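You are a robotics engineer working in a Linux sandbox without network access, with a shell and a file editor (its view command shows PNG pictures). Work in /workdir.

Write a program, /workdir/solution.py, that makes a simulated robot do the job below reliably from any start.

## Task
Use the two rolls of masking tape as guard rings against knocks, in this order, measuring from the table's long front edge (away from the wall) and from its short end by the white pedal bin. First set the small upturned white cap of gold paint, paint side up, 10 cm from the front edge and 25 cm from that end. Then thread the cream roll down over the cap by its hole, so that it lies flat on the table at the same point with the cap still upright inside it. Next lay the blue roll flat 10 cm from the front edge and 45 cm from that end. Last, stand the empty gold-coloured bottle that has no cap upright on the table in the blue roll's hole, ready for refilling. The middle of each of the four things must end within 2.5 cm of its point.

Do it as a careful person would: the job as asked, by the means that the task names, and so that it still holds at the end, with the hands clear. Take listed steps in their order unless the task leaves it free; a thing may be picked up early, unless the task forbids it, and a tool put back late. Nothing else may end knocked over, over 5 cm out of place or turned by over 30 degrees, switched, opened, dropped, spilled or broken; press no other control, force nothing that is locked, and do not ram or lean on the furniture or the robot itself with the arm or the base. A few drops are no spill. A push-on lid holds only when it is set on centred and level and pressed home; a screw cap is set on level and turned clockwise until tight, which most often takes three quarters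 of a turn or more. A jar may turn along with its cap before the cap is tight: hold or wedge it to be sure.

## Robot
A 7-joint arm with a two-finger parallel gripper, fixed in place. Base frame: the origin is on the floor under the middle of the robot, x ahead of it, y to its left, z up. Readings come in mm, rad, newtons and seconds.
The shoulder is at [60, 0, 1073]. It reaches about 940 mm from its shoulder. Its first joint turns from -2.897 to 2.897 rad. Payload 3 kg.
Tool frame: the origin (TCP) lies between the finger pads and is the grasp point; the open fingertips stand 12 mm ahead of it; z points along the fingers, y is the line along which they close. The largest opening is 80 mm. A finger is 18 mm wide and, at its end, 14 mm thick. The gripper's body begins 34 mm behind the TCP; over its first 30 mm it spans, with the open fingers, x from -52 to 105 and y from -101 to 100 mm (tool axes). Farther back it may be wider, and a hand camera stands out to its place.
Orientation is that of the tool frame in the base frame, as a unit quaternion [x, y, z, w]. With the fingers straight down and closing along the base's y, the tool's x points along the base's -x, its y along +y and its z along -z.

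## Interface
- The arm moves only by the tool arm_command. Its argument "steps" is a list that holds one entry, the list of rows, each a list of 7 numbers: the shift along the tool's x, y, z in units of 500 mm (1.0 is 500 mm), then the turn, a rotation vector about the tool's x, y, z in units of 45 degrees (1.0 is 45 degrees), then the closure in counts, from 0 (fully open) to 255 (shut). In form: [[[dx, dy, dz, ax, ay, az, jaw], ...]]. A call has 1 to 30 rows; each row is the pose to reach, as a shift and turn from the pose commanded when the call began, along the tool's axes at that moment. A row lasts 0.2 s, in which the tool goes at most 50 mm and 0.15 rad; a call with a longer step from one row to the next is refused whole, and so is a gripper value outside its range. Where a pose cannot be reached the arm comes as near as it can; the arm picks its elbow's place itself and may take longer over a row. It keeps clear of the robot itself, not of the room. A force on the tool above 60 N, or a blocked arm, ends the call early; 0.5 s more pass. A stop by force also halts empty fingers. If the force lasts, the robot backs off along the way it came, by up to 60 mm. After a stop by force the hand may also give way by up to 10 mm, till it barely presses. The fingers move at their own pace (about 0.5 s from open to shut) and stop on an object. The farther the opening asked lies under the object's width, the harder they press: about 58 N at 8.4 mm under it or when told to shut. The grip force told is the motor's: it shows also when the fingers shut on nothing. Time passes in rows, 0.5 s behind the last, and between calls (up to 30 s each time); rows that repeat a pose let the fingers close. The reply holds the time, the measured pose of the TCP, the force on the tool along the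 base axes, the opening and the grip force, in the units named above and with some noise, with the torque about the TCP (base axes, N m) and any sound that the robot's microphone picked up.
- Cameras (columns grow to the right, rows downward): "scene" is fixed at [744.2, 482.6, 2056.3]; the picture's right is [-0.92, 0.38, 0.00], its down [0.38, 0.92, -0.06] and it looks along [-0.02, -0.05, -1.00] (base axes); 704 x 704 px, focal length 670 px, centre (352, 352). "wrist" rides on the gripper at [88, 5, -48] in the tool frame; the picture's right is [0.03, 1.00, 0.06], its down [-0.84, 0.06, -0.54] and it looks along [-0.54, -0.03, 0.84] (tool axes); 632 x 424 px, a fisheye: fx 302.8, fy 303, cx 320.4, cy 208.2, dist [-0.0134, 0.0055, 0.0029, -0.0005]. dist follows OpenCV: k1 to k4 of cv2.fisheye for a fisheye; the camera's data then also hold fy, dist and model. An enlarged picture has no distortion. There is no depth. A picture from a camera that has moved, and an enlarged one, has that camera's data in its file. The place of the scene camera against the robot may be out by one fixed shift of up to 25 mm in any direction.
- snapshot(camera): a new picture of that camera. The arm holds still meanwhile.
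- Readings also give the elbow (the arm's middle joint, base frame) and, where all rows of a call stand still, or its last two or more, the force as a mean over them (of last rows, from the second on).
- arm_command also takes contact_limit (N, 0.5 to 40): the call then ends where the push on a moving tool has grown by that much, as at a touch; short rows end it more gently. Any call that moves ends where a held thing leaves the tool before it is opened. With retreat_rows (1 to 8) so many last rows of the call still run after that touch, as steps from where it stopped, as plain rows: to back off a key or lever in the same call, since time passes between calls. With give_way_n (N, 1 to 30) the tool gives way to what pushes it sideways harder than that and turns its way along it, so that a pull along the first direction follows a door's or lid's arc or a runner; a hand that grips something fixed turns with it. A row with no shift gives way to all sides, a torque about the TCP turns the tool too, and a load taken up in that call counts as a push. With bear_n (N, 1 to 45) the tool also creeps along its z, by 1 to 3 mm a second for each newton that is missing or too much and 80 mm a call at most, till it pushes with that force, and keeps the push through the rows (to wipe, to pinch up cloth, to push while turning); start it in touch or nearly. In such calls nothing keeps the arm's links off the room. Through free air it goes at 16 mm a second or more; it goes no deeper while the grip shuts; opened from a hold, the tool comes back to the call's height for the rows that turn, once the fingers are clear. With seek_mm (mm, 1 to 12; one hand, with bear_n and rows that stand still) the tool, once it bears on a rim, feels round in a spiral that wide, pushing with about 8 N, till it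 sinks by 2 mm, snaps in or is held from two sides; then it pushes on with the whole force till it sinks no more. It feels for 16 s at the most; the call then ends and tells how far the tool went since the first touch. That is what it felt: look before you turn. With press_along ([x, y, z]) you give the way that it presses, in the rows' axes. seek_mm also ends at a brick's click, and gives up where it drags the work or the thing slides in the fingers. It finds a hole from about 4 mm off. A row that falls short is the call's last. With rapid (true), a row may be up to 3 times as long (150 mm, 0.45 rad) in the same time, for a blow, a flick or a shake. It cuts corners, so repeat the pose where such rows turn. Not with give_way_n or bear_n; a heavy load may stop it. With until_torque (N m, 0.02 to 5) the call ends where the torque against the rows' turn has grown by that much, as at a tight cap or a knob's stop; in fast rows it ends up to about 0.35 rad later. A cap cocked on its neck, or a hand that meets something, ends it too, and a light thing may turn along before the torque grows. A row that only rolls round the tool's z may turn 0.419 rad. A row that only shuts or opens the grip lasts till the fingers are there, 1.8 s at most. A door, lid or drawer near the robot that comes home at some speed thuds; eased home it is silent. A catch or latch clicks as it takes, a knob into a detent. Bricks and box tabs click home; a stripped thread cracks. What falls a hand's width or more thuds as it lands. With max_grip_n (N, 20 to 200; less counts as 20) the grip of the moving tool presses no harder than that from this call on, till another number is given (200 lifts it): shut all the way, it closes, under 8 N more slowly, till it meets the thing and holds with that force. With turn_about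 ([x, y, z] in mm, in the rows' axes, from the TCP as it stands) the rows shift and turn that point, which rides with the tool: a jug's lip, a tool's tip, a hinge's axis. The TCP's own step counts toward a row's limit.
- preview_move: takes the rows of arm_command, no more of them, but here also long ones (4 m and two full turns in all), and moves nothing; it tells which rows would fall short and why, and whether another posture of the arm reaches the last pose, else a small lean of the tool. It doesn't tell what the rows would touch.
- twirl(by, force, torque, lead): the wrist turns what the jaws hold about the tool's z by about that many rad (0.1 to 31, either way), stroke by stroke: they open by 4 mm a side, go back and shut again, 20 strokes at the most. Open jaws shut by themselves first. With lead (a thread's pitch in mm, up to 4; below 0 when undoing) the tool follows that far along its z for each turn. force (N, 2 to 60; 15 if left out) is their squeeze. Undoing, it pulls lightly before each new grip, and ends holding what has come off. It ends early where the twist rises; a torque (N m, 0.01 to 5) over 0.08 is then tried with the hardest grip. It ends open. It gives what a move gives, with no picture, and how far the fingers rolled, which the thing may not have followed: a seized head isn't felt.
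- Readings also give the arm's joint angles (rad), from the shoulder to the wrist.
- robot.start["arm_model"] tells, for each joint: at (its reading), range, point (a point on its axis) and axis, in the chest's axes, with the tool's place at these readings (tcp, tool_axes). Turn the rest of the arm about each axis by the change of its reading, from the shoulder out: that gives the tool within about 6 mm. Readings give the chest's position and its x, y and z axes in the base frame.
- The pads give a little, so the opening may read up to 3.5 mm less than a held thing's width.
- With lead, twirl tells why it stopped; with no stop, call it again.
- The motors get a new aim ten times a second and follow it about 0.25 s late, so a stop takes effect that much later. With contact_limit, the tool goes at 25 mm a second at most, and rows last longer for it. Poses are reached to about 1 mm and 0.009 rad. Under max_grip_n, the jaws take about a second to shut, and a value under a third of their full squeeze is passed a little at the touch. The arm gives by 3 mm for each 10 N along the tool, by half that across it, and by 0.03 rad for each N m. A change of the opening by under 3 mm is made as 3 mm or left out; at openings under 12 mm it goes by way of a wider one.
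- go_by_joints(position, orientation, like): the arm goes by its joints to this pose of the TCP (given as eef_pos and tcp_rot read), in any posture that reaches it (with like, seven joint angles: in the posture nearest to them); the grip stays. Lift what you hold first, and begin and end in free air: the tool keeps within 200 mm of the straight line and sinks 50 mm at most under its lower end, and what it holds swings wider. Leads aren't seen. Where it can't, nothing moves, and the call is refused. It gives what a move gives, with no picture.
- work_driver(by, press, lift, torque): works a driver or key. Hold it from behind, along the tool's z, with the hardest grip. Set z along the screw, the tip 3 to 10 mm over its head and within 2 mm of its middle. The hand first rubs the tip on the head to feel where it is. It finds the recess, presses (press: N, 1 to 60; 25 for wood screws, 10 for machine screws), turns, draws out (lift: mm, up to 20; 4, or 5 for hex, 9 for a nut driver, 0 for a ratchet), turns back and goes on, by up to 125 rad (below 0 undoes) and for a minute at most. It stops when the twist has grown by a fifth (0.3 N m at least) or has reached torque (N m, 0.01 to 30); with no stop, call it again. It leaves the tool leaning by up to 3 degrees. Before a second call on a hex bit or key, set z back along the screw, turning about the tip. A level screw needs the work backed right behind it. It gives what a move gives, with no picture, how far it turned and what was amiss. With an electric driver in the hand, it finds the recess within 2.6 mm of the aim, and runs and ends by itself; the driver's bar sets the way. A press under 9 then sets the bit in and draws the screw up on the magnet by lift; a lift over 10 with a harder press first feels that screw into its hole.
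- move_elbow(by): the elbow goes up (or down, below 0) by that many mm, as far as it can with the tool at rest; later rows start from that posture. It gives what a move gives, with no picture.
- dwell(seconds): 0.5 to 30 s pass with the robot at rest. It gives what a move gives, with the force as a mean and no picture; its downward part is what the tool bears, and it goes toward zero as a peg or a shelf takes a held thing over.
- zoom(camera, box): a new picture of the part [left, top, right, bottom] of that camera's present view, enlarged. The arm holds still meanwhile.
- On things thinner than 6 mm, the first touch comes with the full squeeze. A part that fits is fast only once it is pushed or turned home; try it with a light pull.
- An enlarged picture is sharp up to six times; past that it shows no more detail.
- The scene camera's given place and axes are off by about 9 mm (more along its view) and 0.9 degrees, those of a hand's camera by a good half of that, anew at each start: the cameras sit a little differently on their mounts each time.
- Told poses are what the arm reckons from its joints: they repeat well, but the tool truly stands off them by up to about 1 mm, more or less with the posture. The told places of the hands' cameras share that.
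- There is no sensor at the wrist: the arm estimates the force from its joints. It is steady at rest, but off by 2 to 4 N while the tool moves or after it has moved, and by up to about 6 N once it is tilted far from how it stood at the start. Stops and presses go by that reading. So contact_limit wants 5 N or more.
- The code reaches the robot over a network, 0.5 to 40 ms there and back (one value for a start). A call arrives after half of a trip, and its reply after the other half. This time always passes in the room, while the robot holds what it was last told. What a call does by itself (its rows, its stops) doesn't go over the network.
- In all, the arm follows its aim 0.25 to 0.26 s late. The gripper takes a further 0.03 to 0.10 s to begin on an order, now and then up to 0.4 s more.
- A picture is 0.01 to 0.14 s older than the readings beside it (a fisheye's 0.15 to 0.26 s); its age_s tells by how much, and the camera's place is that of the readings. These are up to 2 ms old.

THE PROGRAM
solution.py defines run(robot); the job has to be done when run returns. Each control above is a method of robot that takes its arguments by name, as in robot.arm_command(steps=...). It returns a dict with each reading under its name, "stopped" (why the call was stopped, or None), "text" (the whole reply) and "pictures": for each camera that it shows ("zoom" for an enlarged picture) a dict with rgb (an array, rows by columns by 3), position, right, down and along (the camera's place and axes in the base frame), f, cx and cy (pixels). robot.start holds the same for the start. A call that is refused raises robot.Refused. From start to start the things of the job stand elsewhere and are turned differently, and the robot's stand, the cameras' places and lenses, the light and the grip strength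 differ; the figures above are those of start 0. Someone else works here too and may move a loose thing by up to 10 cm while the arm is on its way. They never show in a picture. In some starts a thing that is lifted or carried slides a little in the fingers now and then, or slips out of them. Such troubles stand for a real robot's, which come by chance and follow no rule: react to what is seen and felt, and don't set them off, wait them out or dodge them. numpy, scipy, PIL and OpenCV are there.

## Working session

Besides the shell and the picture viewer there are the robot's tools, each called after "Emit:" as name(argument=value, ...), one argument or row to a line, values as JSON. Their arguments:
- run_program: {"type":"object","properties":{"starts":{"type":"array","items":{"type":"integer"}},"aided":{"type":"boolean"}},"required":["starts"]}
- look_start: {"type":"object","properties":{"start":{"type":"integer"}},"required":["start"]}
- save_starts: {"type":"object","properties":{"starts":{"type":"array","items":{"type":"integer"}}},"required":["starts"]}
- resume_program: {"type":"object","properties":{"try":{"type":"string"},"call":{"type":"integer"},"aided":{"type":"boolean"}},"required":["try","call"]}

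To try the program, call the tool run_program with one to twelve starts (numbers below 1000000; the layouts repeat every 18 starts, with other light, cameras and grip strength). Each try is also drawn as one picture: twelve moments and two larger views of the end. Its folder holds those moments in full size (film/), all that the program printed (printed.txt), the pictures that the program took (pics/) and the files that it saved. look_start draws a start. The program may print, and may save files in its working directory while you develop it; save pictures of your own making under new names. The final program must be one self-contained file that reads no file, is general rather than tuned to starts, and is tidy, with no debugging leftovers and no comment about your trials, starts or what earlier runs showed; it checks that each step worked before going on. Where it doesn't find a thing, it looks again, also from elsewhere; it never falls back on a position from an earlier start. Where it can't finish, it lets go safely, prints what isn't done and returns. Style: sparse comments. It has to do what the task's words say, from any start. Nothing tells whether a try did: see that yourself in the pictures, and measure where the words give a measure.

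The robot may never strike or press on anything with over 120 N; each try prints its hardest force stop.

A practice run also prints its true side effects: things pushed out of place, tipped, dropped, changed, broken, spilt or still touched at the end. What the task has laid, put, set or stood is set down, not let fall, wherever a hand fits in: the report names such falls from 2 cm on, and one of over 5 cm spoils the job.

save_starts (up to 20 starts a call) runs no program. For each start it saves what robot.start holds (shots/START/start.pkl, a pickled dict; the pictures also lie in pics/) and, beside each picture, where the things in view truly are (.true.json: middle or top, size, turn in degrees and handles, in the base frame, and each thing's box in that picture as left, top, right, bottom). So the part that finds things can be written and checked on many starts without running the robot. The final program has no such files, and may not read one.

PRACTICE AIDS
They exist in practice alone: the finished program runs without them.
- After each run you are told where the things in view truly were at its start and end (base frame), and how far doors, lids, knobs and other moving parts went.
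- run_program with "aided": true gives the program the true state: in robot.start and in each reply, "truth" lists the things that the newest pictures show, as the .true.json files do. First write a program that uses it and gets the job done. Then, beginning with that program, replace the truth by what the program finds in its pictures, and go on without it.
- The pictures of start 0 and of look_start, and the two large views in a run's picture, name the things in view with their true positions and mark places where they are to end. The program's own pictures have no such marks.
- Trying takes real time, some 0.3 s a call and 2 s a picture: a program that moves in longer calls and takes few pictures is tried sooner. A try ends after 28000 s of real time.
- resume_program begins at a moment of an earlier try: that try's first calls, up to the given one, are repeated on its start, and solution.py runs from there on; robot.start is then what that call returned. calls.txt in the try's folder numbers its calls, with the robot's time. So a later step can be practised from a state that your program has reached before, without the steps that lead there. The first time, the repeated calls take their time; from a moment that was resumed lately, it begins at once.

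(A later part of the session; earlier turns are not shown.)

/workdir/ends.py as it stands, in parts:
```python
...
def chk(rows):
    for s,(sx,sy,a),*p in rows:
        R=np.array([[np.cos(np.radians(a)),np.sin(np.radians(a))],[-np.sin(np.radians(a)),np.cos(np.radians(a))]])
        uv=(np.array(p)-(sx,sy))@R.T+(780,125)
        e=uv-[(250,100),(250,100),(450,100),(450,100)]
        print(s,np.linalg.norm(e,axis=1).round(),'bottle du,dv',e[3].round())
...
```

Emit:
run_program(
  starts=[314,315,316,317,318,319],
  aided=false,
)

```text
start 314: the program ran to its end; ended at 246 s after 133 calls; force stops 0; side effects: none; picture: runs/048_start314/film.png
truly, at the start (base frame, mm): upturned cap of gold paint middle [750.0, -138.0, 777.0], turned 132.0 degrees; bare front strip top [900.0, -413.0, 767.0], turned -51.0 degrees; masking tape middle [560.0, 177.0, 780.0], turned 60.0 degrees; masking tape middle [865.0, -240.0, 780.0], turned -160.0 degrees; empty uncapped paint bottle middle [754.0, -67.0, 815.0], turned -45.0 degrees; wooden stir stick middle [647.0, 134.0, 768.0], turned -100.0 degrees; stubby yellow brush middle [717.0, 175.0, 774.0], turned -72.0 degrees
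truly, at the end (base frame, mm): upturned cap of gold paint middle [550.0, -15.0, 777.0], turned 132.0 degrees; bare front strip top [900.0, -413.0, 767.0], turned -51.0 degrees; masking tape middle [546.0, -8.0, 780.0], turned 62.0 degrees; masking tape middle [675.0, -170.0, 780.0], turned -159.0 degrees; empty uncapped paint bottle middle [674.0, -171.0, 815.0], turned -45.0 degrees; turntable plate middle [864.0, 32.0, 810.0], turned to -0.0 degrees (shut 0.0, open 360.0); turntable stand middle [864.0, 32.0, 784.0], turned -29.0 degrees; wooden stir stick middle [647.0, 134.0, 768.0], turned -100.0 degrees; stubby yellow brush middle [717.0, 175.0, 774.0], turned -72.0 degrees; white mixing cup middle [996.0, -71.0, 784.0], turned -81.0 degrees; gold paint bottle cap middle [1041.0, 1.0, 859.0], turned -55.0 degrees; gold paint bottle middle [1041.0, 1.0, 815.0], turned -55.0 degrees; fine black brush middle [726.0, 254.0, 770.0], turned -52.0 degrees; wide red brush middle [789.0, 243.0, 772.0], turned -47.0 degrees
truly, parts that move: turntable plate turns from 0 (shut) to 360 (open) degrees: -0 at the start, -0 to -0 on the way, -0 at the end
Starting again with the cream roll: the cream roll is not where it was.
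Done: the cap stands in the cream roll and the bottle in the blue roll, each at its point.

start 315: the program ran to its end; ended at 265 s after 150 calls; force stops 0; side effects: none; picture: runs/048_start315/film.png
truly, at the start (base frame, mm): upturned cap of gold paint middle [477.0, 421.0, 775.0], turned 72.0 degrees; bare front strip top [868.0, 461.0, 766.0], turned 2.0 degrees; masking tape middle [213.0, 517.0, 778.0], turned 173.0 degrees; masking tape middle [616.0, 466.0, 778.0], turned 83.0 degrees; empty uncapped paint bottle middle [339.0, 557.0, 813.0], turned 162.0 degrees
truly, at the end (base frame, mm): upturned cap of gold paint middle [339.0, 423.0, 775.0], turned 42.0 degrees; bare front strip top [868.0, 461.0, 766.0], turned 2.0 degrees; masking tape middle [331.0, 424.0, 778.0], turned 173.0 degrees; masking tape middle [538.0, 428.0, 778.0], turned 49.0 degrees; empty uncapped paint bottle middle [538.0, 427.0, 813.0], turned 175.0 degrees; turntable plate middle [482.0, 688.0, 808.0], turned to 0.0 degrees (shut 0.0, open 360.0); turntable stand middle [482.0, 688.0, 783.0], turned 36.0 degrees; white mixing cup middle [660.0, 669.0, 782.0], turned -9.0 degrees; wooden stir stick middle [262.0, 622.0, 766.0], turned -18.0 degrees; stubby yellow brush middle [241.0, 661.0, 772.0], turned -2.0 degrees; gold paint bottle cap middle [610.0, 844.0, 858.0], turned 52.0 degrees; blue mixing cup middle [403.0, 805.0, 782.0], turned -47.0 degrees; fine black brush middle [270.0, 731.0, 768.0], turned 4.0 degrees; gold paint bottle middle [610.0, 844.0, 814.0], turned 52.0 degrees
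truly, parts that move: turntable plate turns from 0 (shut) to 360 (open) degrees: 0 at the start, 0 to 0 on the way, 0 at the end
Starting again with the cream roll: the cream roll is not where it was.
Starting again with the bottle: it slipped.
Done: the cap stands in the cream roll and the bottle in the blue roll, each at its point.

start 316: the program ran to its end; ended at 250 s after 143 calls; force stops 0; side effects: none; picture: runs/048_start316/film.png
truly, at the start (base frame, mm): upturned cap of gold paint middle [447.0, 471.0, 779.0], turned -141.0 degrees; bare front strip top [760.0, 451.0, 769.0], turned 6.0 degrees; masking tape middle [56.0, 448.0, 782.0], turned 35.0 degrees; masking tape middle [597.0, 500.0, 782.0], turned 52.0 degrees; empty uncapped paint bottle middle [601.0, 355.0, 817.0], turned -125.0 degrees
truly, at the end (base frame, mm): upturned cap of gold paint middle [238.0, 370.0, 779.0], turned -141.0 degrees; bare front strip top [760.0, 451.0, 769.0], turned 6.0 degrees; masking tape middle [232.0, 362.0, 782.0], turned 5.0 degrees; masking tape middle [437.0, 390.0, 782.0], turned 39.0 degrees; empty uncapped paint bottle middle [437.0, 390.0, 817.0], turned -125.0 degrees; turntable plate middle [359.0, 645.0, 812.0], turned to -0.0 degrees (shut 0.0, open 360.0); turntable stand middle [359.0, 645.0, 786.0], turned -51.0 degrees; white mixing cup middle [532.0, 645.0, 786.0], turned 66.0 degrees; wooden stir stick middle [141.0, 518.0, 770.0], turned -18.0 degrees; stubby yellow brush middle [140.0, 603.0, 776.0], turned -19.0 degrees; gold paint bottle cap middle [489.0, 800.0, 861.0], turned -31.0 degrees; rinse jar middle [371.0, 793.0, 814.0], turned -14.0 degrees; gold paint bottle middle [489.0, 800.0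, 817.0], turned -31.0 degrees
truly, parts that move: turntable plate turns from 0 (shut) to 360 (open) degrees: -0 at the start, -0 to -0 on the way, -0 at the end
Starting again with the blue roll: the blue roll is not where it was.
Done: the cap stands in the cream roll and the bottle in the blue roll, each at its point.

start 317: the program ran to its end; ended at 224 s after 119 calls; force stops 0; side effects: none; picture: runs/048_start317/film.png
truly, at the start (base frame, mm): upturned cap of gold paint middle [547.0, 417.0, 776.0], turned -179.0 degrees; bare front strip top [815.0, 420.0, 766.0], turned 2.0 degrees; masking tape middle [189.0, 489.0, 778.0], turned -63.0 degrees; masking tape middle [716.0, 422.0, 778.0], turned 159.0 degrees; empty uncapped paint bottle middle [619.0, 530.0, 814.0], turned 71.0 degrees; turntable plate middle [444.0, 646.0, 809.0], turned to 0.0 degrees (shut 0.0, open 360.0); turntable stand middle [444.0, 646.0, 783.0], turned 5.0 degrees; wooden stir stick middle [145.0, 574.0, 767.0], turned 13.0 degrees; stubby yellow brush middle [162.0, 601.0, 773.0], turned 3.0 degrees
truly, at the end (base frame, mm): upturned cap of gold paint middle [288.0, 381.0, 776.0], turned -179.0 degrees; bare front strip top [815.0, 420.0, 766.0], turned 2.0 degrees; masking tape middle [297.0, 378.0, 778.0], turned -60.0 degrees; masking tape middle [490.0, 385.0, 778.0], turned 155.0 degrees; empty uncapped paint bottle middle [490.0, 386.0, 814.0], turned 71.0 degrees; turntable plate middle [444.0, 646.0, 809.0], turned to 0.0 degrees (shut 0.0, open 360.0); turntable stand middle [444.0, 646.0, 783.0], turned 5.0 degrees; white mixing cup middle [571.0, 709.0, 783.0], turned 43.0 degrees; gold paint bottle cap middle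 [562.0, 786.0, 858.0], turned -12.0 degrees; stubby yellow brush middle [162.0, 601.0, 773.0], turned 3.0 degrees; wooden stir stick middle [145.0, 574.0, 767.0], turned 13.0 degrees; gold paint bottle middle [562.0, 786.0, 814.0], turned -12.0 degrees
truly, parts that move: turntable plate turns from 0 (shut) to 360 (open) degrees: 0 at the start, 0 to 0 on the way, 0 at the end
Done: the cap stands in the cream roll and the bottle in the blue roll, each at its point.

start 318: the program ran to its end; ended at 224 s after 121 calls; force stops 0; side effects: none; picture: runs/048_start318/film.png
truly, at the start (base frame, mm): upturned cap of gold paint middle [567.0, 349.0, 776.0], turned 137.0 degrees; bare front strip top [857.0, 412.0, 767.0], turned -2.0 degrees; masking tape middle [173.0, 491.0, 779.0], turned 12.0 degrees; masking tape middle [708.0, 376.0, 779.0], turned 98.0 degrees; empty uncapped paint bottle middle [411.0, 369.0, 815.0], turned -107.0 degrees
truly, at the end (base frame, mm): upturned cap of gold paint middle [327.0, 401.0, 776.0], turned 92.0 degrees; bare front strip top [857.0, 412.0, 767.0], turned -2.0 degrees; masking tape middle [319.0, 396.0, 779.0], turned -14.0 degrees; masking tape middle [526.0, 398.0, 779.0], turned 142.0 degrees; empty uncapped paint bottle middle [528.0, 398.0, 815.0], turned -107.0 degrees; turntable plate middle [496.0, 665.0, 810.0], turned to 0.0 degrees (shut 0.0, open 360.0); turntable stand middle [496.0, 665.0, 784.0], turned -1.0 degrees; wooden stir stick middle [283.0, 576.0, 768.0], turned 61.0 degrees; white mixing cup middle [614.0, 702.0, 783.0], turned 45.0 degrees; gold paint bottle cap middle [613.0, 789.0, 859.0], turned 26.0 degrees; stubby yellow brush middle [232.0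, 617.0, 773.0], turned 27.0 degrees; gold paint bottle middle [613.0, 789.0, 815.0], turned 26.0 degrees; fine black brush middle [274.0, 702.0, 770.0], turned -3.0 degrees; black timer case middle [820.0, 684.0, 812.0], turned -41.0 degrees
truly, parts that move: turntable plate turns from 0 (shut) to 360 (open) degrees: 0 at the start, 0 to 0 on the way, 0 at the end
Done: the cap stands in the cream roll and the bottle in the blue roll, each at its point.

start 319: the program ran to its end; ended at 271 s after 143 calls; force stops 0; side effects: none; picture: runs/048_start319/film.png
truly, at the start (base frame, mm): upturned cap of gold paint middle [359.0, 472.0, 769.0], turned -43.0 degrees; bare front strip top [782.0, 520.0, 759.0], turned 5.0 degrees; masking tape middle [247.0, 552.0, 772.0], turned 31.0 degrees; masking tape middle [788.0, 516.0, 772.0], turned 168.0 degrees; empty uncapped paint bottle middle [349.0, 581.0, 807.0], turned 52.0 degrees; wooden stir stick middle [87.0, 609.0, 760.0], turned -1.0 degrees; stubby yellow brush middle [132.0, 687.0, 766.0], turned 10.0 degrees; turntable plate middle [382.0, 743.0, 802.0], turned to -0.0 degrees (shut 0.0, open 360.0); turntable stand middle [382.0, 743.0, 777.0], turned 47.0 degrees; fine black brush middle [115.0, 753.0, 762.0], turned 9.0 degrees; white mixing cup middle [502.0, 690.0, 776.0], turned 61.0 degrees
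truly, at the end (base frame, mm): upturned cap of gold paint middle [252.0, 452.0, 769.0], turned -42.0 degrees; bare front strip top [782.0, 520.0, 759.0], turned 5.0 degrees; masking tape middle [245.0, 445.0, 772.0], turned 28.0 degrees; masking tape middle [454.0, 470.0, 772.0], turned 168.0 degrees; empty uncapped paint bottle middle [455.0, 470.0, 807.0], turned 52.0 degrees; white mixing cup middle [502.0, 690.0, 776.0], turned 61.0 degrees; turntable plate middle [382.0, 743.0, 802.0], turned to -0.0 degrees (shut 0.0, open 360.0); turntable stand middle [382.0, 743.0, 777.0], turned 47.0 degrees; gold paint bottle cap middle [498.0, 868.0, 852.0], turned 1.0 degrees; stubby yellow brush middle [132.0, 687.0, 766.0], turned 10.0 degrees; blue mixing cup middle [333.0, 843.0, 776.0], turned 28.0 degrees; wooden stir stick middle [87.0, 609.0, 760.0], turned -1.0 degrees; gold paint bottle middle [498.0, 868.0, 808.0], turned 1.0 degrees
truly, parts that move: turntable plate turns from 0 (shut) to 360 (open) degrees: -0 at the start, -0 to -0 on the way, -0 at the end
Done: the cap stands in the cream roll and the bottle in the blue roll, each at its point.
```

```bash
cd /workdir && md5sum solution.py solution_final3.py && cat ends.py && ls runs | tail -8 && grep -n "open(\|truth\|pickle\|imwrite" solution.py
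```

```text
fd99e6ba2e5f78c173ac516a861d86b6  solution.py
fd99e6ba2e5f78c173ac516a861d86b6  solution_final3.py
import numpy as np,sys
def chk(rows):
    for s,(sx,sy,a),*p in rows:
        R=np.array([[np.cos(np.radians(a)),np.sin(np.radians(a))],[-np.sin(np.radians(a)),np.cos(np.radians(a))]])
        uv=(np.array(p)-(sx,sy))@R.T+(780,125)
        e=uv-[(250,100),(250,100),(450,100),(450,100)]
        print(s,np.linalg.norm(e,axis=1).round(),'bottle du,dv',e[3].round())
if __name__=="__main__": chk([
(202,(796,478,3),(266,426),(277,425),(469,437),(469,438)),
(203,(903,419,-2),(373,411),(375,402),(572,404),(572,404)),
(204,(808,412,1),(276,376),(273,368),(479,380),(479,380)),
(205,(828,466,4),(300,403),(309,405),(500,417),(496,414)),
(206,(900,-413,-51),(549,-14),(541,-17),(675,-169),(674,-169)),
(207,(868,461,2),(338,424),(345,419),(539,428),(539,428)),
(208,(760,451,6),(233,369),(244,372),(432,390),(432,389)),
(209,(815,420,2),(286,379),(295,377),(485,384),(485,385)),
(210,(857,412,-2),(326,401),(321,394),(526,395),(527,396)),
(211,(782,520,5),(254,452),(245,449),(451,470),(452,468)),
(212,(874,342,-2),(333,341),(336,333),(532,330),(532,329)),
(213,(901,352,-5),(371,370),(361,370),(569,353),(570,352))])
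046_start308
047_start308
048_start314
048_start315
048_start316
048_start317
048_start318
048_start319
```

View /workdir/runs/048_start315/film.png

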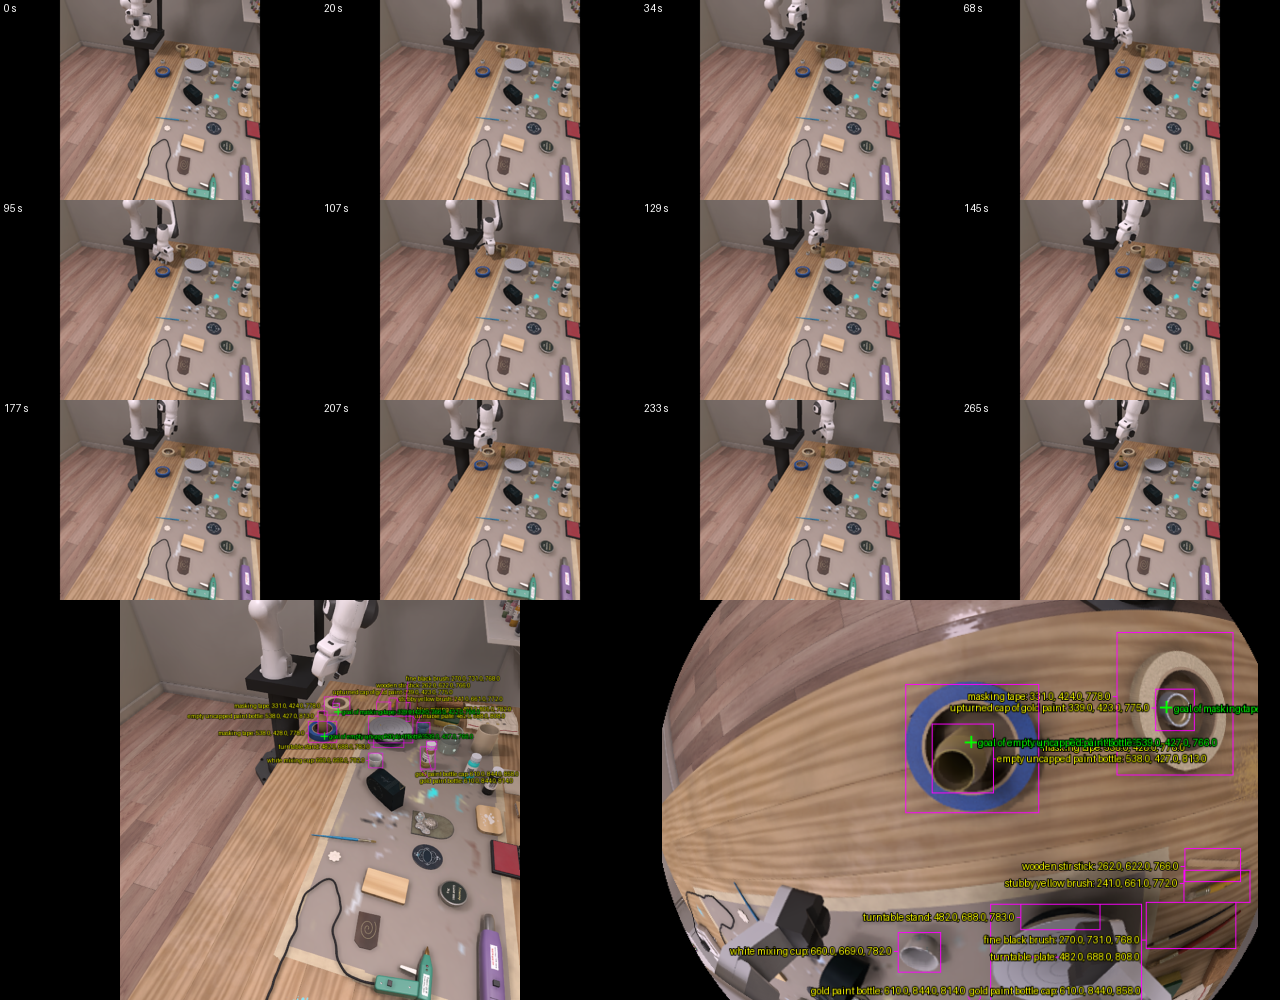

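```bash
cd /workdir && python -c "
from ends import chk
chk([(314,(900,-413,-51),(550,-15),(546,-8),(675,-170),(674,-171)),
(315,(868,461,2),(339,423),(331,424),(538,428),(538,427)),
(316,(760,451,6),(238,370),(232,362),(437,390),(437,390)),
(317,(815,420,2),(288,381),(297,378),(490,385),(490,386)),
(318,(857,412,-2),(327,401),(319,396),(526,398),(528,398)),
(319,(782,520,5),(252,452),(245,445),(454,470),(455,470))])"; for s in 314 315 316 317 318 319; do echo == $s; tail -8 runs/048_start$s/printed.txt; done
```

```text
314 [3. 9. 3. 2.] bottle du,dv [-0.  2.]
315 [ 5. 10.  4.  3.] bottle du,dv [-1.  3.]
316 [3. 9. 3. 3.] bottle du,dv [ 2. -2.]
317 [ 5. 11.  4.  5.] bottle du,dv [4. 2.]
318 [ 5. 12.  1.  2.] bottle du,dv [ 2. -0.]
319 [ 5. 12.  4.  4.] bottle du,dv [-0.  4.]
== 314
Starting again with the cream roll: the cream roll is not where it was.
Done: the cap stands in the cream roll and the bottle in the blue roll, each at its point.
== 315
Starting again with the cream roll: the cream roll is not where it was.
Starting again with the bottle: it slipped.
Done: the cap stands in the cream roll and the bottle in the blue roll, each at its point.
== 316
Starting again with the blue roll: the blue roll is not where it was.
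Done: the cap stands in the cream roll and the bottle in the blue roll, each at its point.
== 317
Done: the cap stands in the cream roll and the bottle in the blue roll, each at its point.
== 318
Done: the cap stands in the cream roll and the bottle in the blue roll, each at its point.
== 319
Done: the cap stands in the cream roll and the bottle in the blue roll, each at its point.
```

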